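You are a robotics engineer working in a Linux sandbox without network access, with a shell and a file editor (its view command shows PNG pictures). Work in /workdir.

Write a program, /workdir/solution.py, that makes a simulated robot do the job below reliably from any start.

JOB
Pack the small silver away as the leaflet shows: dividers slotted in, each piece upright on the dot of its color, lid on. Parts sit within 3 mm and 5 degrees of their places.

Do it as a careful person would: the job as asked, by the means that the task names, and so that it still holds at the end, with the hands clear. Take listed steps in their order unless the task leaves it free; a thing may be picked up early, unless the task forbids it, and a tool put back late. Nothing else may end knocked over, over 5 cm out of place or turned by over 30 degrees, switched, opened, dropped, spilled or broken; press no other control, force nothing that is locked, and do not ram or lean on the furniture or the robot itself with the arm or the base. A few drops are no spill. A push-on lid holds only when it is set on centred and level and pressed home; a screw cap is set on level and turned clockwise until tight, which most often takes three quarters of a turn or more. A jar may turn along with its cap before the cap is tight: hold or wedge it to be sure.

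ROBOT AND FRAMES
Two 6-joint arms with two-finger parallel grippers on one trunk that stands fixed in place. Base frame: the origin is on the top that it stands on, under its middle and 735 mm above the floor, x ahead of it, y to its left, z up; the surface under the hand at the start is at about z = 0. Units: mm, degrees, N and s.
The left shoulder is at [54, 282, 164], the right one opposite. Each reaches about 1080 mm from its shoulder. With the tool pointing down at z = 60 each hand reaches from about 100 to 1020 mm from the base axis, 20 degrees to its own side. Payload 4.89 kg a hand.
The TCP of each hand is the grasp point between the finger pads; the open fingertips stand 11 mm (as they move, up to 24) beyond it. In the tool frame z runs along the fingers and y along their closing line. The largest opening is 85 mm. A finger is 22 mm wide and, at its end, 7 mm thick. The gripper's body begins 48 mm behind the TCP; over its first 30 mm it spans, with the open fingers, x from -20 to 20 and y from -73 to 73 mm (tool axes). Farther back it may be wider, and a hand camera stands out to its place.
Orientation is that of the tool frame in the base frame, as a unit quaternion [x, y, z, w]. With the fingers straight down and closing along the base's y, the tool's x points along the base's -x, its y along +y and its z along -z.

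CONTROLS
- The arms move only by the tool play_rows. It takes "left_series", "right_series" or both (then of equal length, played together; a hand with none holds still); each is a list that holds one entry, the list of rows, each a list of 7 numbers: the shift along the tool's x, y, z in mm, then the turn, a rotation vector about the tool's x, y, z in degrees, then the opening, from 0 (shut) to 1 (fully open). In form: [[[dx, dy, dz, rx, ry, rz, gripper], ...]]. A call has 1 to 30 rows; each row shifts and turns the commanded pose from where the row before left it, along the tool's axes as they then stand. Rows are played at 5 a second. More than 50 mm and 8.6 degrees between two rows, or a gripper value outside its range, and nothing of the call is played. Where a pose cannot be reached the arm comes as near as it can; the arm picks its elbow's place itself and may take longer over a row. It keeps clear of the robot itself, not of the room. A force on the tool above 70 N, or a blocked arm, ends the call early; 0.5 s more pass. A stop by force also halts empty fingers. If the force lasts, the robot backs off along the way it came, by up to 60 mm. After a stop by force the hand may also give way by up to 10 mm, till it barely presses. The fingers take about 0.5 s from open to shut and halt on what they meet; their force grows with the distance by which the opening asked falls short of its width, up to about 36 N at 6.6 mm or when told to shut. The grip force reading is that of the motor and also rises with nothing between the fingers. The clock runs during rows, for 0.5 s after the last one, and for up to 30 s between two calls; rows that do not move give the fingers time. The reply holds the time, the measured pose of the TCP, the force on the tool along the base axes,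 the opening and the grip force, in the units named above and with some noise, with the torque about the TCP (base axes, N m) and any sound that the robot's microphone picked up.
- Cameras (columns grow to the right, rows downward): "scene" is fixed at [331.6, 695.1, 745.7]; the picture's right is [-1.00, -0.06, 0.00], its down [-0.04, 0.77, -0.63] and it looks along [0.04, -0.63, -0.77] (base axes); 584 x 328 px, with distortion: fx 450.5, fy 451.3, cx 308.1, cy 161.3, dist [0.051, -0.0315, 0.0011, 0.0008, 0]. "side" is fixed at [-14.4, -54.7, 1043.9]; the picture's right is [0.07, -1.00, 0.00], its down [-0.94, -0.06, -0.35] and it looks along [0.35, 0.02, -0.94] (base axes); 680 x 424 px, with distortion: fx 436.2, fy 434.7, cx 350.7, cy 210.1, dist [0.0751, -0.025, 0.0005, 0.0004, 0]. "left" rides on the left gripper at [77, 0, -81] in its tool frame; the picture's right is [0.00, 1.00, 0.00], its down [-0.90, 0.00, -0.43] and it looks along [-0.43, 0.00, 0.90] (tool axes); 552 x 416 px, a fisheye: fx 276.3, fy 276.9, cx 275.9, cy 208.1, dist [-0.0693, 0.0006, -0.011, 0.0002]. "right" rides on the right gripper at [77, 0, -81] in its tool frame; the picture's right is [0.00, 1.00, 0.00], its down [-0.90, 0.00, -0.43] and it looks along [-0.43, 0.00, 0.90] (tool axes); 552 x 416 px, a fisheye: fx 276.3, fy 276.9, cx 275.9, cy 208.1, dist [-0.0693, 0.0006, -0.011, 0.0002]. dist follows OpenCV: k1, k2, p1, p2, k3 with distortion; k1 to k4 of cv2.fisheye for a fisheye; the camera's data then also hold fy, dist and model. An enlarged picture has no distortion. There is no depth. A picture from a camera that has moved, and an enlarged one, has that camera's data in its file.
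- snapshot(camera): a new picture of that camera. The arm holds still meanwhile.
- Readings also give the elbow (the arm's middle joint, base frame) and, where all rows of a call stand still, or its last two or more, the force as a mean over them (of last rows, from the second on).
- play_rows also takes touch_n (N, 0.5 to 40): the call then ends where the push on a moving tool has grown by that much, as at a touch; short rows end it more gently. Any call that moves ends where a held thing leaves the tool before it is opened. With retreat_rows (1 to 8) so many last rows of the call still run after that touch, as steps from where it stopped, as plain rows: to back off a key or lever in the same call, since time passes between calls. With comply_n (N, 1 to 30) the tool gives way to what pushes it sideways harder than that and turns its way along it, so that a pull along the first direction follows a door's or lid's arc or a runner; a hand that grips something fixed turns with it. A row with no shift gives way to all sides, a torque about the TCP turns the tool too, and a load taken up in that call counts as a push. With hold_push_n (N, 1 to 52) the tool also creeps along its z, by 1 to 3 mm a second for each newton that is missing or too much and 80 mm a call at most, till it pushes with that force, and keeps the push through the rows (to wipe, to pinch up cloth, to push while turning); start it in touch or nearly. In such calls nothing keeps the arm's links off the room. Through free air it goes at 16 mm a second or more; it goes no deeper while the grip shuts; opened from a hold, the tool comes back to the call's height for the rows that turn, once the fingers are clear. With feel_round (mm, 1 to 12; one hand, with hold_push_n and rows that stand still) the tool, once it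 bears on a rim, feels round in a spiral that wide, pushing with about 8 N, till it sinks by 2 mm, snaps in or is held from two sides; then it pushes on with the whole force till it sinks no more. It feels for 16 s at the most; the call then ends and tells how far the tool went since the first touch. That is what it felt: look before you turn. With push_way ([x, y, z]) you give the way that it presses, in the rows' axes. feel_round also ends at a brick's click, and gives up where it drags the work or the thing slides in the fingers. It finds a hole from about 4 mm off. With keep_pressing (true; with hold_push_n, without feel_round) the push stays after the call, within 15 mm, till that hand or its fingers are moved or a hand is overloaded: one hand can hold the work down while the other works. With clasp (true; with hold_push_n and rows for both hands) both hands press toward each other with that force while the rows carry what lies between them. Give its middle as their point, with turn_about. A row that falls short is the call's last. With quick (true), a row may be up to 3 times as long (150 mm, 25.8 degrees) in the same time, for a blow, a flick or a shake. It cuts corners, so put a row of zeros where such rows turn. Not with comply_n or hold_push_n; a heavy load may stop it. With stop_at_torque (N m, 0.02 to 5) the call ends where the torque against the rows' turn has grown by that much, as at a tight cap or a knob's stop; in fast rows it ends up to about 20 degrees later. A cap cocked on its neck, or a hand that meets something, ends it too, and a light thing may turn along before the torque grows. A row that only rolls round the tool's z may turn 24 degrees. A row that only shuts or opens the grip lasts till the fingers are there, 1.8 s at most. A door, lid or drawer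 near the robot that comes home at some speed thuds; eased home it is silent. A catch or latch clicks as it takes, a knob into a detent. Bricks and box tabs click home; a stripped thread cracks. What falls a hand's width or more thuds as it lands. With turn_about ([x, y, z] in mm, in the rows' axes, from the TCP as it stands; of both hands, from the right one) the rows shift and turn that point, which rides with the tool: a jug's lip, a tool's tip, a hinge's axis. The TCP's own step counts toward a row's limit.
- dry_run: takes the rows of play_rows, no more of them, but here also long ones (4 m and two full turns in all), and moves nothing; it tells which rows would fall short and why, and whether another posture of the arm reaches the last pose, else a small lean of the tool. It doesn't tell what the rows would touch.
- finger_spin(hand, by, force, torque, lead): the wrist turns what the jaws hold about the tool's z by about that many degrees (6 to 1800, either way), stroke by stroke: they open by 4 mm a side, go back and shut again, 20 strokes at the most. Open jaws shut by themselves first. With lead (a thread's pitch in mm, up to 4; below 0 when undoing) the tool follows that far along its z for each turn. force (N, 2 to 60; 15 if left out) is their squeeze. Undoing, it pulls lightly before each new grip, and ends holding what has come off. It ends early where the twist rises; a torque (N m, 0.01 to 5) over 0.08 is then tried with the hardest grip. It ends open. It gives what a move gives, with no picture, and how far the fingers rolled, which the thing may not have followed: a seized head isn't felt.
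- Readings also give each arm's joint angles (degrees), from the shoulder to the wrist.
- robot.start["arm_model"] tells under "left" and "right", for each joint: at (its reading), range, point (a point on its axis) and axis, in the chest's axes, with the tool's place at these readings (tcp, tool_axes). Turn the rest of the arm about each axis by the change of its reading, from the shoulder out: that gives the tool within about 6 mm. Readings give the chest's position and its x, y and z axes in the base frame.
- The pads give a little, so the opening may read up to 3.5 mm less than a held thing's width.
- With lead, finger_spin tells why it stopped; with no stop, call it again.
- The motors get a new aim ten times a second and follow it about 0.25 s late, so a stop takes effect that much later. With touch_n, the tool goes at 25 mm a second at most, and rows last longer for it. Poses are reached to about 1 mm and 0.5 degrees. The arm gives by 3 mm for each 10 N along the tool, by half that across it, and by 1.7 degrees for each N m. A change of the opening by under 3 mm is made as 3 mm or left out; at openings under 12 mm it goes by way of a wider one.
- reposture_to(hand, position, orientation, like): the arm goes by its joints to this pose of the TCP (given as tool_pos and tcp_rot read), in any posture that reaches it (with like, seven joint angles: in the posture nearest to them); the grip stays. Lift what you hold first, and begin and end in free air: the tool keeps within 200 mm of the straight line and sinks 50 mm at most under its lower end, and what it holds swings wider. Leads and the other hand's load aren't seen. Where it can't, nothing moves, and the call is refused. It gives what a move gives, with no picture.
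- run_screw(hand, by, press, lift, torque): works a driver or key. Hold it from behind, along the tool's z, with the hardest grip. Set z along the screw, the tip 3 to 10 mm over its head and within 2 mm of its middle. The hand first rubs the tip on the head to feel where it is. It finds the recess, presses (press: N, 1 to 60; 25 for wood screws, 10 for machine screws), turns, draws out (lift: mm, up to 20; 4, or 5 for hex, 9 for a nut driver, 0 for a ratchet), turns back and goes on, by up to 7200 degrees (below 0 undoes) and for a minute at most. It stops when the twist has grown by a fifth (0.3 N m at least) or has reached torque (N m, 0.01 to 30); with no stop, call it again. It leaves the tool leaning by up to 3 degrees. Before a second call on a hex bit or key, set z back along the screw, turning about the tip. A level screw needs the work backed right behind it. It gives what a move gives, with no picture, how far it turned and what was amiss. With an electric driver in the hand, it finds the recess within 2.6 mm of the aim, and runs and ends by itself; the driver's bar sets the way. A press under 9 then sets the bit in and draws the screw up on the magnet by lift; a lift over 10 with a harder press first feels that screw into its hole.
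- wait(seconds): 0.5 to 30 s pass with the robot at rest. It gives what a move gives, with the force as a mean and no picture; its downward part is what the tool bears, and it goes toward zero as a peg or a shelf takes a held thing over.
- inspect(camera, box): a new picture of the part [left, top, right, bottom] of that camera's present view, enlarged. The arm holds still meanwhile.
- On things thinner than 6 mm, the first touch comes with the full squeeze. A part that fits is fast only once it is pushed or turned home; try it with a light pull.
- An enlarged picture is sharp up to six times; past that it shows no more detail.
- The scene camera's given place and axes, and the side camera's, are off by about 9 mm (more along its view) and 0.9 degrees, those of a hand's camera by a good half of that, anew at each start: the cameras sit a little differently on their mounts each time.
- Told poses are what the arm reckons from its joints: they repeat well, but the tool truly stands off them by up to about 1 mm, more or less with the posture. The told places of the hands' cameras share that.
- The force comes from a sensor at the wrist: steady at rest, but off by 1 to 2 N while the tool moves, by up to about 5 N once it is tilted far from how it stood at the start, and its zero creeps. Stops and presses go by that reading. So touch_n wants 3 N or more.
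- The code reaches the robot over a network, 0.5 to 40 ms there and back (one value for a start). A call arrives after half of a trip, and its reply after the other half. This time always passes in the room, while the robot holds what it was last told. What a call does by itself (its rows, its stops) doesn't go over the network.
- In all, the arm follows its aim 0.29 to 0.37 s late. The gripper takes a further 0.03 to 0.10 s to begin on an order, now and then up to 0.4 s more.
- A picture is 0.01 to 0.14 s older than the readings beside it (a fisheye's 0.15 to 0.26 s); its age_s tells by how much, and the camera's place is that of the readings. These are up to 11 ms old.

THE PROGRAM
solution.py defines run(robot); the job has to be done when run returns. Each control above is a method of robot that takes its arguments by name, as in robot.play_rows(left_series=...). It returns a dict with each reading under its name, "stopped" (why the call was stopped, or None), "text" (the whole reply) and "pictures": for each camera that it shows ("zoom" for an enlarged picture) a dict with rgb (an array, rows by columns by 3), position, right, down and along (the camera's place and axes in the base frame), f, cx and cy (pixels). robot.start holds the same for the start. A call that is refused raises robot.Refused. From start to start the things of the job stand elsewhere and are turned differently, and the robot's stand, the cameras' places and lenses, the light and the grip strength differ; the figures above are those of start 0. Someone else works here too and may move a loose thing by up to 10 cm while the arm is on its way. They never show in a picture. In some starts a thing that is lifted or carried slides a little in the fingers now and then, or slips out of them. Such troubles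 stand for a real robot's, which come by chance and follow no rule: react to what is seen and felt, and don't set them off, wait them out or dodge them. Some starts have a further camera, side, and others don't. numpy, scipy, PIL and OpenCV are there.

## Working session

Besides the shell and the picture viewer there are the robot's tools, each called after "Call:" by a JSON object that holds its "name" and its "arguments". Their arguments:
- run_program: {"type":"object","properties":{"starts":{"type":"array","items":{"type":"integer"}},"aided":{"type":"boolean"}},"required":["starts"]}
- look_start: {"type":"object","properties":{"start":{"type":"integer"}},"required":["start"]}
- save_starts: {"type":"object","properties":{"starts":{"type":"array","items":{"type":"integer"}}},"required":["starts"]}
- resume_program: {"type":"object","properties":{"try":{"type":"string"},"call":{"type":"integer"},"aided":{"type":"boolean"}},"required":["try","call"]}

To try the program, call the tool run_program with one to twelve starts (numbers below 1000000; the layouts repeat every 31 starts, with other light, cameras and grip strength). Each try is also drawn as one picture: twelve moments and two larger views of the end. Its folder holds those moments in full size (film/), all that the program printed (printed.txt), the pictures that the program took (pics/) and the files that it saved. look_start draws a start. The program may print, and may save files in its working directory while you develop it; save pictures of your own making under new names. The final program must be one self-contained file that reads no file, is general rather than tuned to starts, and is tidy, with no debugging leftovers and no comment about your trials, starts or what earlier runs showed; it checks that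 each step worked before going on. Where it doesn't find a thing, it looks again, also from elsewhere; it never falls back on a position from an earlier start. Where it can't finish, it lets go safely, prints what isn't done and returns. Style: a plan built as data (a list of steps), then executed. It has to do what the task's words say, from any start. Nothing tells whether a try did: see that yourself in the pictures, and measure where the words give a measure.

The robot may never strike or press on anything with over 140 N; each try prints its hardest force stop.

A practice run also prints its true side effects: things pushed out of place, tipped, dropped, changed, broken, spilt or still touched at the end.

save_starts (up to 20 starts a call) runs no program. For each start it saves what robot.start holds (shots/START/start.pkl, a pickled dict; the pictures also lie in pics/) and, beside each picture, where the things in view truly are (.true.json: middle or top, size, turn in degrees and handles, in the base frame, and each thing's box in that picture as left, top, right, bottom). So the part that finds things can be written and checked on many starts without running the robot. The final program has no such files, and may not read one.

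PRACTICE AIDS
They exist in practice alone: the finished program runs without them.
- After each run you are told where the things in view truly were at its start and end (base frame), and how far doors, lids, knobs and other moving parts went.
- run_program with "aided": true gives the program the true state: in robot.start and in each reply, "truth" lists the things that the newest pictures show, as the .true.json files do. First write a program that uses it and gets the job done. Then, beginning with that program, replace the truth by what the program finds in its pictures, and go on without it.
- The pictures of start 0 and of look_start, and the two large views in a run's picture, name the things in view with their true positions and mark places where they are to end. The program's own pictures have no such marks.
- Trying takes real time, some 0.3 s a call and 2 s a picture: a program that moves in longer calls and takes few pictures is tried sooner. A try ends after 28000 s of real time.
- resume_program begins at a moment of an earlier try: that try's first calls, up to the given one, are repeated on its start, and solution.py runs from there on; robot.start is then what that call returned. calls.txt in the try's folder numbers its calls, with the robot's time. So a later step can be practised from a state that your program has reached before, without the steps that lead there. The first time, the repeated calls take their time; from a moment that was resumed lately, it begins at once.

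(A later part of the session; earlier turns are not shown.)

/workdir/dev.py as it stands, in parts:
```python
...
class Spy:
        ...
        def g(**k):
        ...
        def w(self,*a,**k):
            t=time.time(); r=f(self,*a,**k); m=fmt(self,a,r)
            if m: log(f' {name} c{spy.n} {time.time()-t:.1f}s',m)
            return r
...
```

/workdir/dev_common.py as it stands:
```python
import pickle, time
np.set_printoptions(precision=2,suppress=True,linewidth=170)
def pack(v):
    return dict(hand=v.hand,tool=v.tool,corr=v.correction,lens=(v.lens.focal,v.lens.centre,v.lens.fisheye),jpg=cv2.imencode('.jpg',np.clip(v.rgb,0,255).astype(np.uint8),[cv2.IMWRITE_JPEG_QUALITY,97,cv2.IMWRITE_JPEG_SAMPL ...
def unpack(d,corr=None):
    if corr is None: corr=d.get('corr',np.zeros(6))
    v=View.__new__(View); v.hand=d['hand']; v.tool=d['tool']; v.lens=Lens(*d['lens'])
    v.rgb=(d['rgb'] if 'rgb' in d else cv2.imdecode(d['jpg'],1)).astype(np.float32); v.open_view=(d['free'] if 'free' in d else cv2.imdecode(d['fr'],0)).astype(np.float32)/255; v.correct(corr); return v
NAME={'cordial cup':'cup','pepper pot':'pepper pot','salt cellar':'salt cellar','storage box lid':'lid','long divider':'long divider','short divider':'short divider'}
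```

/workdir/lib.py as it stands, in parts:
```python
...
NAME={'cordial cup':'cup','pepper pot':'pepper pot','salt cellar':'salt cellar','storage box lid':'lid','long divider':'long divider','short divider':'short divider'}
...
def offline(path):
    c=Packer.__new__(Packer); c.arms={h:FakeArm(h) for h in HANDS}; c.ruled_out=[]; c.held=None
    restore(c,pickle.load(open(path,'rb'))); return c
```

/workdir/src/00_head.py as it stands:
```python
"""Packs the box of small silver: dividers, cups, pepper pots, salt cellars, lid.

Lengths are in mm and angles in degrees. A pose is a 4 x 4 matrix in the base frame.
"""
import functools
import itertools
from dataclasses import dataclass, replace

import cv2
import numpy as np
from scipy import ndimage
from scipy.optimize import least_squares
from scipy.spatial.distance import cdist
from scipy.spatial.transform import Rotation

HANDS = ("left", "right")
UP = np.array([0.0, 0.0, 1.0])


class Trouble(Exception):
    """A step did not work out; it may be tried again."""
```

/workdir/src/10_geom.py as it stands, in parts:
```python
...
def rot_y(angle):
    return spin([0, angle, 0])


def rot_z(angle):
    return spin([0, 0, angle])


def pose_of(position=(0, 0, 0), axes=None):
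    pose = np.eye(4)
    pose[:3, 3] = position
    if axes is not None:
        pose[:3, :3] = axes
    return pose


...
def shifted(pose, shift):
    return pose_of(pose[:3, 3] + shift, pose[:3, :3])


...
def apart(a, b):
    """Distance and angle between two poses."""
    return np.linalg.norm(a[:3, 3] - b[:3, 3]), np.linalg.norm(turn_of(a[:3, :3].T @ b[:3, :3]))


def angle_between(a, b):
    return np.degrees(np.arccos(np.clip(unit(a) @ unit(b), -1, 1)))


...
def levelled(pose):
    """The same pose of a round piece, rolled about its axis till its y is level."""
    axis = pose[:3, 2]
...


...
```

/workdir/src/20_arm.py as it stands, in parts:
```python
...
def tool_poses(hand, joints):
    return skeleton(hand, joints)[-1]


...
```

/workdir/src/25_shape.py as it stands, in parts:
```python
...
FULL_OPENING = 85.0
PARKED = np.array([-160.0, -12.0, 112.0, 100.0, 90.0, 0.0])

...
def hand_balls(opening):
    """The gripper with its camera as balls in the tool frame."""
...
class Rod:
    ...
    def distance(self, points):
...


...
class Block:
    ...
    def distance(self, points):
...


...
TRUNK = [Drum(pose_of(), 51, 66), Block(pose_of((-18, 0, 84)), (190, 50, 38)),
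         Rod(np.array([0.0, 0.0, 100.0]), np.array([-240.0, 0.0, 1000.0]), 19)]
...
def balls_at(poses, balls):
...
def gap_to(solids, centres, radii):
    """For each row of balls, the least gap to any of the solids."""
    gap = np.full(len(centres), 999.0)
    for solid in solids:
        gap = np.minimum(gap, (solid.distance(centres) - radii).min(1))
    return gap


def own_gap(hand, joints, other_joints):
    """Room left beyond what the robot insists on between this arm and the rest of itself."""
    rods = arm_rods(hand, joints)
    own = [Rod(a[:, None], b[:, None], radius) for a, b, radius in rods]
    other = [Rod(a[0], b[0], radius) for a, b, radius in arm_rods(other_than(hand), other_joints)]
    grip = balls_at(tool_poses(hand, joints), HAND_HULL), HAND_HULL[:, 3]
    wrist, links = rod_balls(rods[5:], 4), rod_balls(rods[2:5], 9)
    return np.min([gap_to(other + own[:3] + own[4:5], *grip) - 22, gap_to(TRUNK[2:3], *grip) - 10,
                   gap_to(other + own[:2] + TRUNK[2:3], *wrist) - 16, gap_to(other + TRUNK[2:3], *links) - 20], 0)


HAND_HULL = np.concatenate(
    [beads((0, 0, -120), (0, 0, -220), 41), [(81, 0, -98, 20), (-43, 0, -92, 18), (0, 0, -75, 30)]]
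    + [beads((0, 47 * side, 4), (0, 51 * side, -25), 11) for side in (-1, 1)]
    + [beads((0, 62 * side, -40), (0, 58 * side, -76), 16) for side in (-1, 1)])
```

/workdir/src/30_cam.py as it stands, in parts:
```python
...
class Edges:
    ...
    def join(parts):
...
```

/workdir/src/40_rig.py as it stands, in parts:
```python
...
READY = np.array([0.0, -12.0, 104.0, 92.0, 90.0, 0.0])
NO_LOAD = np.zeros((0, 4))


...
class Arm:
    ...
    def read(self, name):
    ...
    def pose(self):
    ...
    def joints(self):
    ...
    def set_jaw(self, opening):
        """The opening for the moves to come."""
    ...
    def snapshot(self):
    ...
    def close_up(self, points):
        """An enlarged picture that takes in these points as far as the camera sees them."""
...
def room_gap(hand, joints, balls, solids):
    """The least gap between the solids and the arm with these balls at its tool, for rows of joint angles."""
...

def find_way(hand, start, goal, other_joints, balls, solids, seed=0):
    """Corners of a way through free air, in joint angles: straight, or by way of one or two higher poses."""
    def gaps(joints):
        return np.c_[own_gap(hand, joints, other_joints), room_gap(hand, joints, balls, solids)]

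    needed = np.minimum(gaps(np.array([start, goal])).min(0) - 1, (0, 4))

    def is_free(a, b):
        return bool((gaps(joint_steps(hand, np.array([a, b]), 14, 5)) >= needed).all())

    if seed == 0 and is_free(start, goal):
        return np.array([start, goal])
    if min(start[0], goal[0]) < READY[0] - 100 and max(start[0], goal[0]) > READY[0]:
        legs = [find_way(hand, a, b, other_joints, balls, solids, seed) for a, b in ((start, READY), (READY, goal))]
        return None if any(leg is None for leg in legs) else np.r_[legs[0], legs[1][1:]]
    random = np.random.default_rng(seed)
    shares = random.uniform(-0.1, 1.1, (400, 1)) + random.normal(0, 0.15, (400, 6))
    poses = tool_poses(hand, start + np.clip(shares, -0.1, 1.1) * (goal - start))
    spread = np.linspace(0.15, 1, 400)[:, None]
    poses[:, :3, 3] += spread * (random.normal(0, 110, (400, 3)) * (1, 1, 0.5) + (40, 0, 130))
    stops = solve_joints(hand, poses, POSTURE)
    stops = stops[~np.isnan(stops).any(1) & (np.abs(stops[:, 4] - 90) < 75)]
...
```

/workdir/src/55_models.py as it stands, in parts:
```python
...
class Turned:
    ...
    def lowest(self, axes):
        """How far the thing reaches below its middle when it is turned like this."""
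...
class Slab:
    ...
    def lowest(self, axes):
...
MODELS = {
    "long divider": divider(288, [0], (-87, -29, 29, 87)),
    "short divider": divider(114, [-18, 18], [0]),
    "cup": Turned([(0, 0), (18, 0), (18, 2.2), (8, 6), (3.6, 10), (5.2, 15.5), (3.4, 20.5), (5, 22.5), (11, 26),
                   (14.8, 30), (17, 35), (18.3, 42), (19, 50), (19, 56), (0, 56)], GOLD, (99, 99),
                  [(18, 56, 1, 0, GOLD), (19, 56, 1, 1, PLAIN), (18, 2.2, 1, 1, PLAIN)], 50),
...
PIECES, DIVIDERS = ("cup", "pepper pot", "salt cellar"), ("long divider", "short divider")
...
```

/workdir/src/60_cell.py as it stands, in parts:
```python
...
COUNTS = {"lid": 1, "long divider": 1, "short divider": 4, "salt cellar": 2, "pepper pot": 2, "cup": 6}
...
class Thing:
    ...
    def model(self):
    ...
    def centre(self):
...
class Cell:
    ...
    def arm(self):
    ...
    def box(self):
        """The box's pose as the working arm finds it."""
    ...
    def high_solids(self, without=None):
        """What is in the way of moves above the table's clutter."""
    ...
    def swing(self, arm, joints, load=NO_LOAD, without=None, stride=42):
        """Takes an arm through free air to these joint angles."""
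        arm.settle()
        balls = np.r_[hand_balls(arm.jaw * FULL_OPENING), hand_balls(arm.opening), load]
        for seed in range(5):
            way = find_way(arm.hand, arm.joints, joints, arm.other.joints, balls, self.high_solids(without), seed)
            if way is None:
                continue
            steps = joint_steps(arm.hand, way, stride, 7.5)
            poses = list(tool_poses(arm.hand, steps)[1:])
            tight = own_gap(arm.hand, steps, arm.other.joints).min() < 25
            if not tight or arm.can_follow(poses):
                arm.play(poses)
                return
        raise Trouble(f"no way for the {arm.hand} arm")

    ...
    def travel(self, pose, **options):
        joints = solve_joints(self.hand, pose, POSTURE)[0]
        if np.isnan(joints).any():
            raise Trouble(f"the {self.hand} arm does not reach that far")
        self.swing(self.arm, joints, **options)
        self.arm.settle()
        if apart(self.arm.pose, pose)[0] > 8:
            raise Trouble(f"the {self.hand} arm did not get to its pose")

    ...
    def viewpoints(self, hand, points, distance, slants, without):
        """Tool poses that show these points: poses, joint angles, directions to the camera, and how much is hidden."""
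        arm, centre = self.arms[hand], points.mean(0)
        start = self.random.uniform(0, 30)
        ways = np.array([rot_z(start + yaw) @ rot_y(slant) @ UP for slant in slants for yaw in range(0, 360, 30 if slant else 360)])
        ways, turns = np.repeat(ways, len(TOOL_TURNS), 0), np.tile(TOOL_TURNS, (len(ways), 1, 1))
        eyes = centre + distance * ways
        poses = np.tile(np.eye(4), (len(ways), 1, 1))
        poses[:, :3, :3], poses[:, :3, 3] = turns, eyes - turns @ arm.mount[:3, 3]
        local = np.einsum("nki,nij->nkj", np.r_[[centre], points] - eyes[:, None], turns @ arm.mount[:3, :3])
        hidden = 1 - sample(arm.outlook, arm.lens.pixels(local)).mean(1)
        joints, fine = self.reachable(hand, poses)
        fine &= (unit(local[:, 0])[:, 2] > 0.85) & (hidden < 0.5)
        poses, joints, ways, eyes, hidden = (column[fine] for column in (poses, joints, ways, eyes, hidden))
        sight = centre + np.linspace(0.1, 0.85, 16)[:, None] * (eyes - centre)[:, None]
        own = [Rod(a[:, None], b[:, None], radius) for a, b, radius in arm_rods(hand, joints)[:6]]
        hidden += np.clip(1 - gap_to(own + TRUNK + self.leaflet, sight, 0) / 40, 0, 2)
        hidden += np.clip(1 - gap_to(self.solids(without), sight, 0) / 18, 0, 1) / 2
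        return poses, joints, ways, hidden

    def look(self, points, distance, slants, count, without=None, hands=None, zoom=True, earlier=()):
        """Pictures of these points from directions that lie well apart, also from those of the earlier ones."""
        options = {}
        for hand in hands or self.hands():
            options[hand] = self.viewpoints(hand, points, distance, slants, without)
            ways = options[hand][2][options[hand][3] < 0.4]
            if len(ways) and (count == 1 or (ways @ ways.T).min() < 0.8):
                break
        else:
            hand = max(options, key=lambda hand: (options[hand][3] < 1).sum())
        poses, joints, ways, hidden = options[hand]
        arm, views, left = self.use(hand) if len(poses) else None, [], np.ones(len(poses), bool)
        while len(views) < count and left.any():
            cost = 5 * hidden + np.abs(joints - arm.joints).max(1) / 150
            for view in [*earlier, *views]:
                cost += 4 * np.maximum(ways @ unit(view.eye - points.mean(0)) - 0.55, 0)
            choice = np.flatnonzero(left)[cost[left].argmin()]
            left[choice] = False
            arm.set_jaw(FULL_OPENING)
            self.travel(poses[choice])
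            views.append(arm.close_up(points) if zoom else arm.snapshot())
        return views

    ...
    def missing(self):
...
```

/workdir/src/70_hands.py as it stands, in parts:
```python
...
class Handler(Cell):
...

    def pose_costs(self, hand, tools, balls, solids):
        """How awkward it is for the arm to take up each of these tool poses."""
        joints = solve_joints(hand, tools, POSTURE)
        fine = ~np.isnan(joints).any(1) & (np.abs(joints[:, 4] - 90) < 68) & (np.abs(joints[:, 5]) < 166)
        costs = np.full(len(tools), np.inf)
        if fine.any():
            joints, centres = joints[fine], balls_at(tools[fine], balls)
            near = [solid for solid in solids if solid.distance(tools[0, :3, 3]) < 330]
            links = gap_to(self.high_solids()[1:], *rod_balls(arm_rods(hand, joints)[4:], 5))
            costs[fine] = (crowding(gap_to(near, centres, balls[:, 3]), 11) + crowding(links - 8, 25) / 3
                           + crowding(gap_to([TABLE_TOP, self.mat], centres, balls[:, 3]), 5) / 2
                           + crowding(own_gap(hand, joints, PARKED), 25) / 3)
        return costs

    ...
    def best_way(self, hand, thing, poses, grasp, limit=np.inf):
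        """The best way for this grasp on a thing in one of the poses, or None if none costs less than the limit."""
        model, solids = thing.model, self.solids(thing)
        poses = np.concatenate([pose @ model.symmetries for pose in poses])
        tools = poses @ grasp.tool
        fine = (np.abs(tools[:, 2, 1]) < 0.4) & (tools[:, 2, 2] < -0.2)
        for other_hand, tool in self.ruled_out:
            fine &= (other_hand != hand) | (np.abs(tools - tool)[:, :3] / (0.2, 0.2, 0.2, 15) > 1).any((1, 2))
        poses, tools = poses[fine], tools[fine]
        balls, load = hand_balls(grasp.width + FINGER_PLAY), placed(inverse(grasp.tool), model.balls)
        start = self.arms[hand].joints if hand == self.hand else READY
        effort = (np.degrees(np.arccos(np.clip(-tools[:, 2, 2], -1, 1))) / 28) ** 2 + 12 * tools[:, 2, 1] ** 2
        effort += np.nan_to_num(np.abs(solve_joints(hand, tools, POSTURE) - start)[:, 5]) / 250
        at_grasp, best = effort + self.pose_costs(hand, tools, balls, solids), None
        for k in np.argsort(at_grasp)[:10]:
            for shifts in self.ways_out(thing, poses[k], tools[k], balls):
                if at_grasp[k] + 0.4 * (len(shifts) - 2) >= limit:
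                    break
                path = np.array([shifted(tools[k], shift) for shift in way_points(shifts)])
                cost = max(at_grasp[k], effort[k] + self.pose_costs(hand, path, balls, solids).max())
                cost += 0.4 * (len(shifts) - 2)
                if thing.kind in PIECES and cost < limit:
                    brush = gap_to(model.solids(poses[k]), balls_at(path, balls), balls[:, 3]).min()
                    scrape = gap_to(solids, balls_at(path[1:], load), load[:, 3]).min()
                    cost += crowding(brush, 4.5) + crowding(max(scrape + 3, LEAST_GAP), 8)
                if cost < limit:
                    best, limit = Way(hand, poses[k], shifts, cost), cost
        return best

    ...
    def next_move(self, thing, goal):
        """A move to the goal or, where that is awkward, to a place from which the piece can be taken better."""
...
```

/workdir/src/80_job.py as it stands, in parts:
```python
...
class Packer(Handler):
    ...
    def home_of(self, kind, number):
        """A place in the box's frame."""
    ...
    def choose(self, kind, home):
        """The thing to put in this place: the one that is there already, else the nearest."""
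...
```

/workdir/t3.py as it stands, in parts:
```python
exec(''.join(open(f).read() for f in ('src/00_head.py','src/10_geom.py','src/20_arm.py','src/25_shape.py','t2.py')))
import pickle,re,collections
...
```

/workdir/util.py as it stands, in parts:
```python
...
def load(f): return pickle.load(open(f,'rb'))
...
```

View /workdir/tmp/a.png

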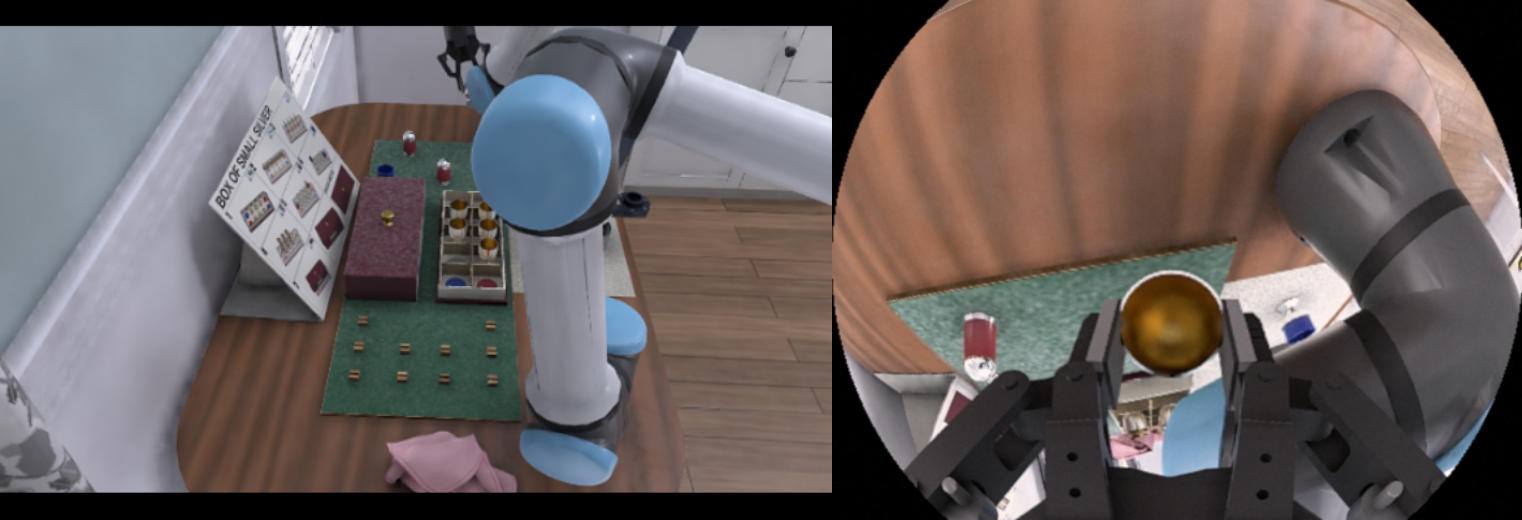

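```bash
cd /workdir && python3 - <<'E'
p='src/25_shape.py'; s=open(p).read()
s=s.replace('''def own_gap(hand, joints, other_joints):
    """Room left beyond what the robot insists on between this arm and the rest of itself."""''','''def own_gap(hand, joints, other_joints, load=NO_LOAD):
    """Room left beyond what is needed between this arm, with the load's balls at its tool, and the rest of the robot."""''')
s=s.replace('''    grip = balls_at(tool_poses(hand, joints), HAND_HULL), HAND_HULL[:, 3]
''','''    grip, held = ((balls_at(tool_poses(hand, joints), balls), balls[:, 3]) for balls in (HAND_HULL, load))
''')
s=s.replace('''    return np.min([gap_to(other + own[:3] + own[4:5], *grip) - 22, gap_to(TRUNK[2:3], *grip) - 10,
''','''    return np.min([gap_to(other + own[:3] + own[4:5], *grip) - 22, gap_to(TRUNK[2:3], *grip) - 10,
                   gap_to(other + own[:5], *held) - 10,
''')
s=s.replace("(solid.distance(centres) - radii).min(1))","(solid.distance(centres) - radii).min(1, initial=999))")
s=s.replace("PARKED = np.array","NO_LOAD = np.zeros((0, 4))\nPARKED = np.array")
open(p,'w').write(s)

p='src/40_rig.py'; s=open(p).read()
s=s.replace("NO_LOAD = np.zeros((0, 4))\n","")
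s=s.replace("def find_way(hand, start, goal, other_joints, balls, solids, seed=0):","def find_way(hand, start, goal, other_joints, balls, load, solids, seed=0):")
s=s.replace("np.c_[own_gap(hand, joints, other_joints), room_gap(hand, joints, balls, solids)]","np.c_[own_gap(hand, joints, other_joints, load), room_gap(hand, joints, np.r_[balls, load], solids)]")
s=s.replace("find_way(hand, a, b, other_joints, balls, solids, seed)","find_way(hand, a, b, other_joints, balls, load, solids, seed)")
open(p,'w').write(s)

p='src/00_head.py'; s=open(p).read()
s=s.replace('''    """A step did not work out; it may be tried again."""
''','''    """A step did not work out; it may be tried again."""


class NoWay(Trouble):
    """The arm can't get to a pose, and has not moved."""
''')
open(p,'w').write(s)

p='src/60_cell.py'; s=open(p).read()
s=s.replace("hand_balls(arm.opening), load]","hand_balls(arm.opening)]")
s=s.replace("arm.other.joints, balls, self.high_solids(without), seed)","arm.other.joints, balls, load, self.high_solids(without), seed)")
s=s.replace('raise Trouble(f"no way for the','raise NoWay(f"no way for the').replace('raise Trouble(f"the {self.hand} arm does not reach','raise NoWay(f"the {self.hand} arm does not reach')
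s=s.replace('''        return poses, joints, ways, hidden
''','''        return poses, joints, ways, hidden + np.clip(1 - own_gap(hand, joints, PARKED) / 30, 0, 1) / 4
''')
s=s.replace('''            left[choice] = False
            arm.set_jaw(FULL_OPENING)
            self.travel(poses[choice])
            views.append(arm.close_up(points) if zoom else arm.snapshot())
''','''            left &= np.abs(joints - joints[choice]).max(1) > 12
            arm.set_jaw(FULL_OPENING)
            with contextlib.suppress(NoWay):
                self.travel(poses[choice])
                views.append(arm.close_up(points) if zoom else arm.snapshot())
''')
s=s.replace("        while len(views) < count and left.any():\n","        for _ in range(count + 4):\n            if len(views) == count or not left.any():\n                break\n")
open(p,'w').write(s)
p='src/00_head.py'; s=open(p).read()
s=s.replace("import functools","import contextlib\nimport functools")
open(p,'w').write(s)

p='src/70_hands.py'; s=open(p).read()
s=s.replace("def pose_costs(self, hand, tools, balls, solids):","def pose_costs(self, hand, tools, balls, load, solids):")
s=s.replace("own_gap(hand, joints, PARKED), 25)","own_gap(hand, joints, PARKED, load), 25)")
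s=s.replace("self.pose_costs(hand, tools, balls, solids)","self.pose_costs(hand, tools, balls, load, solids)").replace("self.pose_costs(hand, path, balls, solids)","self.pose_costs(hand, path, balls, load, solids)")
s=s.replace("scrape = gap_to(solids, balls_at(path[1:], load)","scrape = gap_to(solids + [self.mat] * (len(shifts) > 2), balls_at(path[1:], load)")
open(p,'w').write(s)
E
python3 -c "
import json;d=json.load(open('shots/15/pics/000_scene.true.json'));print({k:(v if not isinstance(v,list) else len(v)) for k,v in d.items()}); print(d['things'][8:11])" | cut -c1-1200
```

```text
{'time_s': 0.0, 'things': 16}
[{'name': 'cordial cup', 'centre': [351.0, -158.0, 36.0], 'size': [38.0, 38.0, 56.0], 'yaw': -90.0, 'tilt': 0, 'foot_top_z': [8.0, 64.0], 'box': [268, 126, 281, 145]}, {'name': 'pepper pot', 'centre': [139.0, -225.0, 32.0], 'size': [38.0, 38.0, 56.0], 'yaw': -9.0, 'tilt': 17, 'foot_top_z': [-1.0, 66.0], 'box': [332, 114, 347, 133]}, {'name': 'pepper pot', 'centre': [314.0, -344.0, 36.0], 'size': [38.0, 38.0, 56.0], 'yaw': 71.0, 'tilt': 0, 'foot_top_z': [8.0, 64.0], 'box': [279, 98, 290, 117]}]
```

```bash
cd /workdir && cat > sim.py <<'E'
from lib import *
import json,sys,time
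def layout(n,sign):
    T=[]
    for f in glob.glob(f'shots/{n}/pics/*.true.json'):
        for t in json.load(open(f))['things']:
            if t['name'] in NAME and not any(u['centre']==t['centre'] for u in T): T.append(t)
    c=offline('runs/019_start15/state195.pkl'); lid=[t for t in T if 'lid' in t['name']][0]; o=lid['centre'][1]-47
    d=np.array([0,o,0]); c.boxes={h:shifted(b,d) for h,b in c.boxes.items()}; c.mat=Block(shifted(c.mat.pose,d),c.mat.size)
    c.leaflet=[Block(shifted(b.pose,d),(b.size[0],b.size[1]+100,b.size[2])) for b in c.leaflet]; c.holders=[Block(shifted(b.pose,d),b.size) for b in c.holders]
    c.things=[]; c.filled={}
    for t in T:
        k=NAME[t['name']]; p=np.array(t['centre'],float)
        if k=='lid': c.things.append(Thing(k,pose_of(p-12*UP,rot_z(-90))))
        elif k in PIECES:
            if t['tilt']>60: R=rot_z(t['yaw']+90*sign)@rot_y(t['tilt']); p[2]=MODELS[k].lowest(R)+8*(p[2]>23)
            elif t['tilt']>5:
                e=1e-3; g=np.array([Block(c.mat.pose,(*c.mat.size[:2],999)).distance(p+e*a)-Block(c.mat.pose,(*c.mat.size[:2],999)).distance(p) for a in np.eye(3)]); R=rot_z(np.degrees(np.arctan2(g[1],g[0])))@rot_y(t['tilt'])
            else: R=np.eye(3)
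            c.things.append(Thing(k,pose_of(p,R)))
    for k in DIVIDERS:
        for i in range(COUNTS[k]): h=c.home_of(k,i); c.things.append(Thing(k,c.box@h,h))
    return c,T
def pack(c,k,i,out):
    home=c.home_of(k,i); t=c.choose(k,home)
    for _ in range(6):
        m=c.next_move(t,c.box@home)
        if m is None: out.append(f'NONE {k[:3]}{t.centre[:2].round()} ax{t.pose[:3,2].round(1)}'); c.things.remove(t); return False
        u=getattr(m,'thing',t); c.hand=m.fetch.hand; w=c.best_way(c.hand,u,m.goals,m.grasp); direct=u is t and apart(w.pose,c.box@home)[0]<5
        if m.cost>9 or not direct: out.append(f'{u.kind[:3]}{u.centre[:2].round().astype(int)}t{u.tilt:.0f}{"" if u is t else "(nb)"} {c.hand[0]} s{angle_between(m.grasp.tool[:3,2],-UP):.0f} c{m.cost:.0f}/{m.fetch.cost:.0f}'+('' if direct else f'>t{angle_between(w.pose[:3,2],UP):.0f}'))
        u.pose=levelled(w.pose)
        if direct: t.home=home; return True
    out.append('LOOP'); return False
if __name__=='__main__':
  for n in map(int,sys.argv[1:]):
    for sign in (1,-1):
        c,T=layout(n,sign); out=[]
        if sign<0 and not any(t['tilt']>60 for t in T): continue
        if c.missing(): out.append(f'missing {c.missing()}')
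        for k in PIECES:
            for i in range(COUNTS[k]):
                if any(t.kind==k and t.home is None for t in c.things): pack(c,k,i,out)
        print(n,'+-'[sign<0],'; '.join(out),flush=True)
E
(python3 sim.py $(seq 0 14) > tmp/s1.txt 2>&1 &  python3 sim.py $(seq 15 30) > tmp/s2.txt 2>&1; wait); cat tmp/s1.txt tmp/s2.txt
```

```text
0 + cup[124 -98]t89 r s75 c16/2
0 - cup[124 -98]t89 r s75 c19/6
1 + 
1 - NONE cup[  97. -293.] ax[-1.  -0.1  0. ]
2 + missing ['cup']
3 + 
4 + 
4 - 
5 + cup[ 317 -412]t89 r s60 c12/5
5 - 
6 + cup[ 211 -483]t89 r s60 c13/6
6 - cup[ 211 -483]t89 r s60 c13/6
7 + 
8 + 
9 + missing ['cup']
10 + cup[ 242 -388]t90 r s60 c11/6; cup[ 506 -299]t90 r s75 c17/4
10 - cup[ 506 -299]t90 r s60 c12/5
11 + missing ['cup']
12 + cup[ 116 -159]t89 l s60 c13/6; cup[ 527 -252]t89 r s75 c18/3
12 - cup[ 116 -282]t89 l s105 c6/5>t90; cup[ 527 -252]t89 l s105 c1/1>t90
13 + 
14 + cup[ 120 -241]t89 l s60 c12/5
14 - cup[ 120 -241]t89 l s60 c12/5
15 + NONE cup[ 109. -285.] ax[-1.   0.2  0. ]
15 - cup[ 109 -285]t89 l s60 c18/10
16 + 
16 - cup[ 232 -383]t89 r s75 c17/4
17 + missing ['cup']
18 + 
19 + 
20 + 
21 + 
22 + 
23 + 
24 + 
25 + 
25 - cup[ 512 -308]t89 r s75 c16/3
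26 + 
27 + 
28 + 
29 + pep[ 523 -412]t94 l s60 c10/2
29 - pep[ 523 -412]t94 r s90 c1/1>t90
30 + 
30 - cup[ 261 -491]t89 l s60 c17/9
```

```bash
cd /workdir && cat > t12.py <<'E'
from sim import *
for n,sign in ((15,1),(1,-1)):
  c,T=layout(n,sign); t=[t for t in c.things if t.tilt>60][0]
  print(n,t.centre,[(u.kind[:3],u.centre.round().tolist()) for u in c.things if u is not t and np.linalg.norm(u.centre-t.centre)<140])
  for alone in (0,1):
    if alone: c.things=[u for u in c.things if u is t or u.kind not in PIECES]
    else: c.things=[u for u in c.things if u is t or u.kind!='cup']
    for hand in HANDS:
        print(alone,hand,[(round(np.degrees(np.arctan2(-g.tool[0,2],-g.tool[2,2]))),round(float(w.cost),1)) for g in t.model.grasps if (w:=c.best_way(hand,t,[t.pose],g))])
E
python3 t12.py
```

```text
15 [ 109.   -285.     18.61] [('sal', [217.0, -244.0, 32.0]), ('pep', [139.0, -225.0, 32.0])]
0 left []
0 right []
1 left [(-135, 9.3), (135, 8.9)]
1 right []
1 [  97.   -293.     18.61] [('cup', [165.0, -186.0, 36.0]), ('cup', [212.0, -288.0, 36.0])]
0 left [(150, 8.7)]
0 right []
1 left [(150, 8.7)]
1 right []
```

```bash
cd /workdir && python3 vf.py 019_start6 408 410 468 >/dev/null; python3 -c "
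import cv2;i=cv2.imread('tmp/a.png');cv2.imwrite('tmp/a.png',cv2.resize(i,None,fx=.85,fy=.85,interpolation=cv2.INTER_AREA))"; for r in runs/019_*; do sed -n '/== pack lid/,$p' $r/log.txt | grep -E "fit_held|press_home|lower" | cut -c1-150 | sed -E 's/ +/ /g; s/at=.*err/err/' | tr '\n' '|'; echo; done
```

```text
 fit424 c949 fit_held lid sh=0.39 err=[1.7 1.2 0.4] ttilt=0 tyaw=-91.0| fit425 c949 fit_held lid sh=0.60 err=[1. 0.4 0.5] ttilt=0 tyaw=-91.0| fit426 c949 fit_held lid sh=0.59 err=[1. 0.3 0.5] ttilt=0 tyaw=-91.0| fit427 c949 fit_held lid sh=0.31 err=[ 0.6 0.3 -5. ] ttilt=0 tyaw=-91.0| fit428 c949 fit_held lid sh=0.14 err=[ 0.9 0.5 -8.1] ttilt=0 tyaw=-91.0| fit429 c949 fit_held lid sh=0.60 err=[1. 0.4 0.5] ttilt=0 tyaw=-91.0| fit430 c949 fit_held lid sh=0.58 err=[1. 0.4 0.5] ttilt=0 tyaw=-91.0| fit431 c949 fit_held lid sh=0.58 err=[1. 0.4 0.5] ttilt=0 tyaw=-91.0| fit432 c949 fit_held lid sh=0.42 err=[ 4.5 -1.6 -8.3] ttilt=0 tyaw=-91.0| fit433 c949 fit_held lid sh=0.45 err=[-1.8 0.8 1.1] ttilt=0 tyaw=-91.0| fit434 c949 fit_held lid sh=0.33 err=[-1. 0.4 -4.3] ttilt=0 tyaw=-91.0| fit435 c949 fit_held lid sh=0.34 err=[ -2.5 0.2 -11.8] ttilt=0 tyaw=-91.0| fit436 c949 fit_held lid sh=0.19 err=[ -2.5 0.4 -13.2] ttilt=0 tyaw=-91.0| fit437 c949 fit_held lid sh=0.29 err=[14. 0.3 0.6] ttilt=0 tyaw=-91.0| fit438 c949 fit_held lid sh=0.11 err=[22. 0.3 0.5] ttilt=0 tyaw=-91.0| fit439 c949 fit_held lid sh=0.18 err=[18.2 0.3 0.7] ttilt=0 tyaw=-91.0| fit440 c949 fit_held lid sh=0.02 err=[15. 0.3 7.6] ttilt=0 tyaw=-91.0| fit441 c949 fit_held lid sh=0.12 err=[-8.8 0.4 1.6] ttilt=0 tyaw=-91.0| fit442 c949 fit_held lid sh=0.16 err=[-10.6 0.4 -0.8] ttilt=0 tyaw=-91.0| fit443 c949 fit_held lid sh=0.17 err=[-10.5 0.3 -2.1] ttilt=0 tyaw=-91.0| fit444 c949 fit_held lid sh=0.14 err=[-9.2 0.7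 -8.2] ttilt=0 tyaw=-91.0| fit445 c949 fit_held lid sh=0.02 err=[17.4 0.3 5.1] ttilt=0 tyaw=-91.0| fit446 c949 fit_held lid sh=0.04 err=[24.2 0.4 5.2] ttilt=0 tyaw=-91.0| fit447 c949 fit_held lid sh=0.01 err=[16.5 0.3 -2.2] ttilt=0 tyaw=-91.0| fit448 c949 fit_held lid sh=0.02 err=[16.5 0.3 -4.5] ttilt=0 tyaw=-91.0| fit449 c949 fit_held lid sh=0.25 err=[-13.2 0.4 3.4] ttilt=0 tyaw=-91.0| fit450 c949 fit_held lid sh=0.20 err=[-14.9 0.6 1.6] ttilt=0 tyaw=-91.0| fit451 c949 fit_held lid sh=0.20 err=[-14.2 0.4 -1.7] ttilt=0 tyaw=-91.0| fit452 c949 fit_held lid sh=0.19 err=[-14.8 0.2 -4.8] ttilt=0 tyaw=-91.0| lower c959 9.3s short 0.2 goal [235.62 47.24 51.08] -89.97| press_home c960 1.7s short 0.1|

 fit397 c967 fit_held lid sh=0.29 err=[-1. 0.2 0.1] ttilt=1 tyaw=-91.0| fit398 c967 fit_held lid sh=0.54 err=[-0.9 0.7 0.3] ttilt=1 tyaw=-91.0| fit399 c967 fit_held lid sh=0.54 err=[-0.9 0.8 0.3] ttilt=1 tyaw=-91.0| fit400 c967 fit_held lid sh=0.37 err=[-1. 0.3 -5.3] ttilt=1 tyaw=-91.0| fit401 c967 fit_held lid sh=0.43 err=[-1. 0.1 -3.8] ttilt=1 tyaw=-91.0| fit402 c967 fit_held lid sh=0.44 err=[-2.4 0.2 1.3] ttilt=1 tyaw=-91.0| fit403 c967 fit_held lid sh=0.48 err=[-3.9 0.2 -2.1] ttilt=1 tyaw=-91.0| fit404 c967 fit_held lid sh=0.47 err=[-3.9 0.2 -3.4] ttilt=1 tyaw=-91.0| fit405 c967 fit_held lid sh=0.41 err=[ -5. 0.2 -10.4] ttilt=1 tyaw=-91.0| fit406 c967 fit_held lid sh=0.39 err=[ 0.1 0.1 -0.4] ttilt=1 tyaw=-91.0| fit407 c967 fit_held lid sh=0.38 err=[ 0.1 0.2 -0.6] ttilt=1 tyaw=-91.0| fit408 c967 fit_held lid sh=0.27 err=[ 0.6 0.2 -2.4] ttilt=1 tyaw=-91.0| fit409 c967 fit_held lid sh=0.20 err=[ 2. 0.2 -9.2] ttilt=1 tyaw=-91.0| fit410 c967 fit_held lid sh=0.05 err=[-15.4 0.3 1.6] ttilt=1 tyaw=-91.0| fit411 c967 fit_held lid sh=0.00 err=[-12. 0.3 -1.3] ttilt=1 tyaw=-91.0| fit412 c967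 fit_held lid sh=0.00 err=[-12. 0.3 -4.3] ttilt=1 tyaw=-91.0| fit413 c967 fit_held lid sh=0.00 err=[-12. 0.3 -8.3] ttilt=1 tyaw=-91.0| fit414 c967 fit_held lid sh=0.23 err=[ 5.9 0.2 -0.1] ttilt=1 tyaw=-91.0| fit415 c967 fit_held lid sh=0.22 err=[ 7.7 0.1 -1.8] ttilt=1 tyaw=-91.0| fit416 c967 fit_held lid sh=0.19 err=[ 6.9 0.1 -3.8] ttilt=1 tyaw=-91.0| fit417 c967 fit_held lid sh=0.19 err=[ 7.5 0.1 -4.3] ttilt=1 tyaw=-91.0| fit418 c967 fit_held lid sh=0.00 err=[-17.7 0.3 3.8] ttilt=1 tyaw=-91.0| fit419 c967 fit_held lid sh=0.00 err=[-17.7 0.3 0.8] ttilt=1 tyaw=-91.0| fit420 c967 fit_held lid sh=0.03 err=[-17.4 0.3 -4. ] ttilt=1 tyaw=-91.0| fit421 c967 fit_held lid sh=0.03 err=[-20.1 0.3 -6.2] ttilt=1 tyaw=-91.0| fit422 c967 fit_held lid sh=0.21 err=[15.2 0.1 1.6] ttilt=1 tyaw=-91.0| fit423 c967 fit_held lid sh=0.22 err=[15.1 0.1 1.5] ttilt=1 tyaw=-91.0| fit424 c967 fit_held lid sh=0.20 err=[13.5 0.2 -1.1] ttilt=1 tyaw=-91.0| fit425 c967 fit_held lid sh=0.16 err=[15.2 -0.1 -3. ] ttilt=1 tyaw=-91.0| lower c977 9.3s short 0.2 goal [234.87 46.98 51.88] -90.09| press_home c978 1.9s short -0.2|
 fit357 c877 fit_held lid sh=0.43 err=[ 0.9 -0.5 0.9] ttilt=0 tyaw=-90.0| fit358 c877 fit_held lid sh=0.53 err=[ 0.6 -0.3 0.8] ttilt=0 tyaw=-90.0| fit359 c877 fit_held lid sh=0.32 err=[ 0.1 -0.1 -1.2] ttilt=0 tyaw=-90.0| fit360 c877 fit_held lid sh=0.16 err=[ 0.5 -0.2 -3.4] ttilt=0 tyaw=-90.0| fit361 c877 fit_held lid sh=0.18 err=[ 0.7 -0.1 -10.7] ttilt=0 tyaw=-90.0| fit362 c877 fit_held lid sh=0.54 err=[ 0.6 -0.3 0.8] ttilt=0 tyaw=-90.0| fit363 c877 fit_held lid sh=0.53 err=[ 0.6 -0.3 0.8] ttilt=0 tyaw=-90.0| fit364 c877 fit_held lid sh=0.53 err=[ 0.6 -0.3 0.8] ttilt=0 tyaw=-90.0| fit365 c877 fit_held lid sh=0.52 err=[ 0.6 -0.3 0.8] ttilt=0 tyaw=-90.0| fit366 c877 fit_held lid sh=0.45 err=[-0.1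 -0.3 0.8] ttilt=0 tyaw=-90.0| fit367 c877 fit_held lid sh=0.55 err=[-1. -0.3 0.8] ttilt=0 tyaw=-90.0| fit368 c877 fit_held lid sh=0.30 err=[-2. -0.3 -1.7] ttilt=0 tyaw=-90.0| fit369 c877 fit_held lid sh=0.24 err=[-1.3 -0.2 -7.9] ttilt=0 tyaw=-90.0| fit370 c877 fit_held lid sh=0.05 err=[17.6 -0.3 3.6] ttilt=0 tyaw=-90.0| fit371 c877 fit_held lid sh=0.28 err=[12.7 -0.3 0.9] ttilt=0 tyaw=-90.0| fit372 c877 fit_held lid sh=0.11 err=[14. -0.3 1.1] ttilt=0 tyaw=-90.0| fit373 c877 fit_held lid sh=0.23 err=[13.7 -0.3 0.8] ttilt=0 tyaw=-90.0| fit374 c877 fit_held lid sh=0.12 err=[-8.8 -0.3 1.7] ttilt=0 tyaw=-90.0| fit375 c877 fit_held lid sh=0.11 err=[-10.1 -0.3 -0. ] ttilt=0 tyaw=-90.0| fit376 c877 fit_held lid sh=0.13 err=[-7.6 -0.3 -4. ] ttilt=0 tyaw=-90.0| fit377 c877 fit_held lid sh=0.08 err=[-9.1 -0.3 -8.2] ttilt=0 tyaw=-90.0| fit378 c877 fit_held lid sh=0.03 err=[16.3 -0.3 4.3] ttilt=0 tyaw=-90.0| fit379 c877 fit_held lid sh=0.02 err=[16.3 -0.3 1. ] ttilt=0 tyaw=-90.0| fit380 c877 fit_held lid sh=0.02 err=[15.7 -0.4 -1.6] ttilt=0 tyaw=-90.0| fit381 c877 fit_held lid sh=0.04 err=[20.5 -0.3 -3. ] ttilt=0 tyaw=-90.0| fit382 c877 fit_held lid sh=0.17 err=[-15.1 -0.3 4.2] ttilt=0 tyaw=-90.0| fit383 c877 fit_held lid sh=0.16 err=[-16.1 -0.3 1.6] ttilt=0 tyaw=-90.0| fit384 c877 fit_held lid sh=0.18 err=[-14.1 -0.3 -0.2] ttilt=0 tyaw=-90.0| fit385 c877 fit_held lid sh=0.16 err=[-15.2 -0.3 -6.3] ttilt=0 tyaw=-90.0| lower c887 8.1s short 0.1 goal [235.13 47.14 51.29] -90.01| press_home c888 1.8s short 0.0|

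 fit408 c1002 fit_held lid sh=0.30 err=[ 1.3 0.8 -0.4] ttilt=0 tyaw=-90.0| fit409 c1002 fit_held lid sh=0.46 err=[1.3 0.3 0.2] ttilt=0 tyaw=-90.0| fit410 c1002 fit_held lid sh=0.50 err=[ 2.9 0.3 -2.6] ttilt=0 tyaw=-90.0| fit411 c1002 fit_held lid sh=0.36 err=[ 0.1 0.3 -4.1] ttilt=0 tyaw=-90.0| fit412 c1002 fit_held lid sh=0.39 err=[ 3.4 0.3 -10.3] ttilt=0 tyaw=-90.0| fit413 c1002 fit_held lid sh=0.46 err=[1.3 0.3 0.2] ttilt=0 tyaw=-90.0| fit414 c1002 fit_held lid sh=0.46 err=[1.3 0.3 0.2] ttilt=0 tyaw=-90.0| fit415 c1002 fit_held lid sh=0.46 err=[1.3 0.3 0.2] ttilt=0 tyaw=-90.0| fit416 c1002 fit_held lid sh=0.39 err=[ 4.3 0.3 -7.4] ttilt=0 tyaw=-90.0| fit417 c1002 fit_held lid sh=0.23 err=[-5. 0.3 0.6] ttilt=0 tyaw=-90.0| fit418 c1002 fit_held lid sh=0.23 err=[-3.7 0.2 -1.1] ttilt=0 tyaw=-90.0| fit419 c1002 fit_held lid sh=0.19 err=[-4.4 0.3 -8.7] ttilt=0 tyaw=-90.0| fit420 c1002 fit_held lid sh=0.18 err=[ -4.1 0.3 -10.1] ttilt=0 tyaw=-90.0| fit421 c1002 fit_held lid sh=0.26 err=[14.5 0.3 0.2] ttilt=0 tyaw=-90.0| fit422 c1002 fit_held lid sh=0.11 err=[27.5 0.3 -0. ] ttilt=0 tyaw=-90.0| fit423 c1002 fit_held lid sh=0.25 err=[16.4 0.3 0.2] ttilt=0 tyaw=-90.0| fit424 c1002 fit_held lid sh=0.02 err=[14.8 0.3 -8.5] ttilt=0 tyaw=-90.0| fit425 c1002 fit_held lid sh=0.20 err=[-8.9 0.3 1. ] ttilt=0 tyaw=-90.0| fit426 c1002 fit_held lid sh=0.22 err=[-11.7 0.4 0.8] ttilt=0 tyaw=-90.| fit427 c1002 fit_held lid sh=0.20 err=[-9.6 0.3 -0. ] ttilt=0 tyaw=-90.0| fit428 c1002 fit_held lid sh=0.18 err=[-7.9 0.3 -8.4] ttilt=0 tyaw=-90.0| fit429 c1002 fit_held lid sh=0.01 err=[24.5 0.2 4.5] ttilt=0 tyaw=-90.0| fit430 c1002 fit_held lid sh=0.02 err=[17. 0.2 0.6] ttilt=0 tyaw=-90.0| fit431 c1002 fit_held lid sh=0.02 err=[17.3 0.3 -3.2] ttilt=0 tyaw=-90.0| fit432 c1002 fit_held lid sh=0.02 err=[17.1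 0.3 -8.6] ttilt=0 tyaw=-90.0| fit433 c1002 fit_held lid sh=0.18 err=[-10.1 0.4 0.3] ttilt=0 tyaw=-90.| fit434 c1002 fit_held lid sh=0.17 err=[-9.2 0.4 0.3] ttilt=0 tyaw=-90.0| fit435 c1002 fit_held lid sh=0.13 err=[-14.3 0.3 -1.6] ttilt=0 tyaw=-90.0| fit436 c1002 fit_held lid sh=0.14 err=[-14.2 0.3 -7. ] ttilt=0 tyaw=-90.| fit437 c1003 fit_held lid sh=0.31 err=[ 1.3 0.8 -0.3] ttilt=0 tyaw=-90.0| fit438 c1003 fit_held lid sh=0.46 err=[1.3 0.3 0.2] ttilt=0 tyaw=-90.0| fit439 c1003 fit_held lid sh=0.48 err=[ 2.9 0.3 -2.7] ttilt=0 tyaw=-90.0| fit440 c1003 fit_held lid sh=0.41 err=[ 3.4 0.3 -10.2] ttilt=0 tyaw=-90.0| fit441 c1003 fit_held lid sh=0.34 err=[ 0.5 0.3 -12.3] ttilt=0 tyaw=-90.0| fit442 c1003 fit_held lid sh=0.46 err=[1.3 0.3 0.2] ttilt=0 tyaw=-90.0| fit443 c1003 fit_held lid sh=0.46 err=[1.3 0.3 0.2] ttilt=0 tyaw=-90.0| fit444 c1003 fit_held lid sh=0.46 err=[1.3 0.3 0.2] ttilt=0 tyaw=-90.0| fit445 c1003 fit_held lid sh=0.34 err=[ 5.3 0.3 -10.3] ttilt=0 tyaw=-90.| fit446 c1003 fit_held lid sh=0.24 err=[-4.8 0.3 0.7] ttilt=0 tyaw=-90.0| fit447 c1003 fit_held lid sh=0.53 err=[-1.8 0.1 -1.6] ttilt=0 tyaw=-90.0| fit448 c1003 fit_held lid sh=0.18 err=[-4.2 0.3 -6.1] ttilt=0 tyaw=-90.0| fit449 c1003 fit_held lid sh=0.18 err=[-3.9 0.3 -9.9] ttilt=0 tyaw=-90.0| fit450 c1003 fit_held lid sh=0.27 err=[14.5 0.3 0.2] ttilt=0 tyaw=-90.0| fit451 c1003 fit_held lid sh=0.09 err=[27.2 0.2 -0.1] ttilt=0 tyaw=-90.0| fit452 c1003 fit_held lid sh=0.25 err=[14.5 0.3 0.2] ttilt=0 tyaw=-90.0| fit453 c1003 fit_held lid sh=0.01 err=[15.8 0.3 -8.6] ttilt=0 tyaw=-90.0| fit454 c1003 fit_held lid sh=0.21 err=[-8.2 0.3 0.6] ttilt=0 tyaw=-90.0| fit455 c1003 fit_held lid sh=0.20 err=[-10.4 0.4 -0. ] ttilt=0 tyaw=-90.| fit456 c1003 fit_held lid sh=0.20 err=[-9.5 0.4 -1.6] ttilt=0 tyaw=-90.0| fit457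 c1003 fit_held lid sh=0.18 err=[-8. 0.3 -8.4] ttilt=0 tyaw=-90.0| fit458 c1003 fit_held lid sh=0.02 err=[21.7 0.2 3.8] ttilt=0 tyaw=-90.0| fit459 c1003 fit_held lid sh=0.02 err=[17.2 0.3 -0. ] ttilt=0 tyaw=-90.0| fit460 c1003 fit_held lid sh=0.02 err=[17.3 0.3 -3.2] ttilt=0 tyaw=-90.0| fit461 c1003 fit_held lid sh=0.02 err=[16.5 0.3 -8.3] ttilt=0 tyaw=-90.0| fit462 c1003 fit_held lid sh=0.19 err=[-11.9 0.3 2. ] ttilt=0 tyaw=-90.| fit463 c1003 fit_held lid sh=0.16 err=[-14.3 0.3 1.3] ttilt=0 tyaw=-90.| fit464 c1003 fit_held lid sh=0.13 err=[-14.3 0.3 -1.6] ttilt=0 tyaw=-90.0| fit465 c1003 fit_held lid sh=0.13 err=[-14.2 0.3 -7. ] ttilt=0 tyaw=-90.| lower c1015 8.5s short -1.2 goal [392.71 -8.51 40.05] -90.08| fit469 c1044 fit_held lid sh=0.33 err=[ 1.4 0.7 -0.6] ttilt=0 tyaw=-90.0| fit470 c1044 fit_held lid sh=0.46 err=[1.6 0.1 0.2] ttilt=0 tyaw=-90.0| fit471 c1044 fit_held lid sh=0.54 err=[ 2.9 0.1 -1.9] ttilt=0 tyaw=-90.0| fit472 c1044 fit_held lid sh=0.40 err=[ 3.4 0.1 -9.7] ttilt=0 tyaw=-90.0| fit473 c1044 fit_held lid sh=0.39 err=[ 3.4 0.1 -9.9] ttilt=0 tyaw=-90.0| fit474 c1044 fit_held lid sh=0.47 err=[1.6 0.1 0.2] ttilt=0 tyaw=-90.0| fit475 c1044 fit_held lid sh=0.46 err=[1.6 0.1 0.2] ttilt=0 tyaw=-90.0| fit476 c1044 fit_held lid sh=0.46 err=[1.6 0.1 0.2] ttilt=0 tyaw=-90.0| fit477 c1044 fit_held lid sh=0.34 err=[ 5.9 0.1 -11.9] ttilt=0 tyaw=-90.| fit478 c1044 fit_held lid sh=0.71 err=[-1.3 0.1 0.4] ttilt=0 tyaw=-90.0| fit479 c1044 fit_held lid sh=0.21 err=[-3.7 0.1 -0.1] ttilt=0 tyaw=-90.0| fit480 c1044 fit_held lid sh=0.19 err=[-3.6 0.1 -4.8] ttilt=0 tyaw=-90.0| fit481 c1044 fit_held lid sh=0.20 err=[-3.3 0.1 -8.9] ttilt=0 tyaw=-90.0| fit482 c1044 fit_held lid sh=0.14 err=[22.2 0.2 0.4] ttilt=0 tyaw=-90.0| fit483 c1044 fit_held lid sh=0.08 err=[27.5 0.2 -0. ] ttilt=0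 tyaw=-90.0| fit484 c1044 fit_held lid sh=0.26 err=[13.9 0.1 0.3] ttilt=0 tyaw=-90.0| fit485 c1044 fit_held lid sh=0.02 err=[11.8 0.1 -9. ] ttilt=0 tyaw=-90.0| fit486 c1044 fit_held lid sh=0.20 err=[-8.6 0.1 1.2] ttilt=0 tyaw=-90.0| fit487 c1044 fit_held lid sh=0.18 err=[-8.9 0.1 -1.5] ttilt=0 tyaw=-90.0| fit488 c1044 fit_held lid sh=0.20 err=[-10.2 0.1 -0.7] ttilt=0 tyaw=-90.| fit489 c1044 fit_held lid sh=0.18 err=[-7.5 0.1 -8.4] ttilt=0 tyaw=-90.0| fit490 c1044 fit_held lid sh=0.02 err=[18.2 0.2 4.1] ttilt=0 tyaw=-90.0| fit491 c1044 fit_held lid sh=0.02 err=[17.4 0.2 0.8] ttilt=0 tyaw=-90.0| fit492 c1044 fit_held lid sh=0.02 err=[17.6 0.1 -2.9] ttilt=0 tyaw=-90.0| fit493 c1044 fit_held lid sh=0.02 err=[18.4 0.2 -6.8] ttilt=0 tyaw=-90.0| fit494 c1044 fit_held lid sh=0.19 err=[-12.6 0. 2.4] ttilt=0 tyaw=-90.| fit495 c1044 fit_held lid sh=0.17 err=[-13.2 0.1 2.3] ttilt=0 tyaw=-90.| fit496 c1044 fit_held lid sh=0.16 err=[-13.2 0.1 -1.7] ttilt=0 tyaw=-90.0| fit497 c1044 fit_held lid sh=0.07 err=[-14.8 0.1 -7.8] ttilt=0 tyaw=-90.| lower c1054 10.0s short 1.7 goal [235.88 -53.03 51.07] -90.04| press_home c1055 2.2s short -1.9|
```

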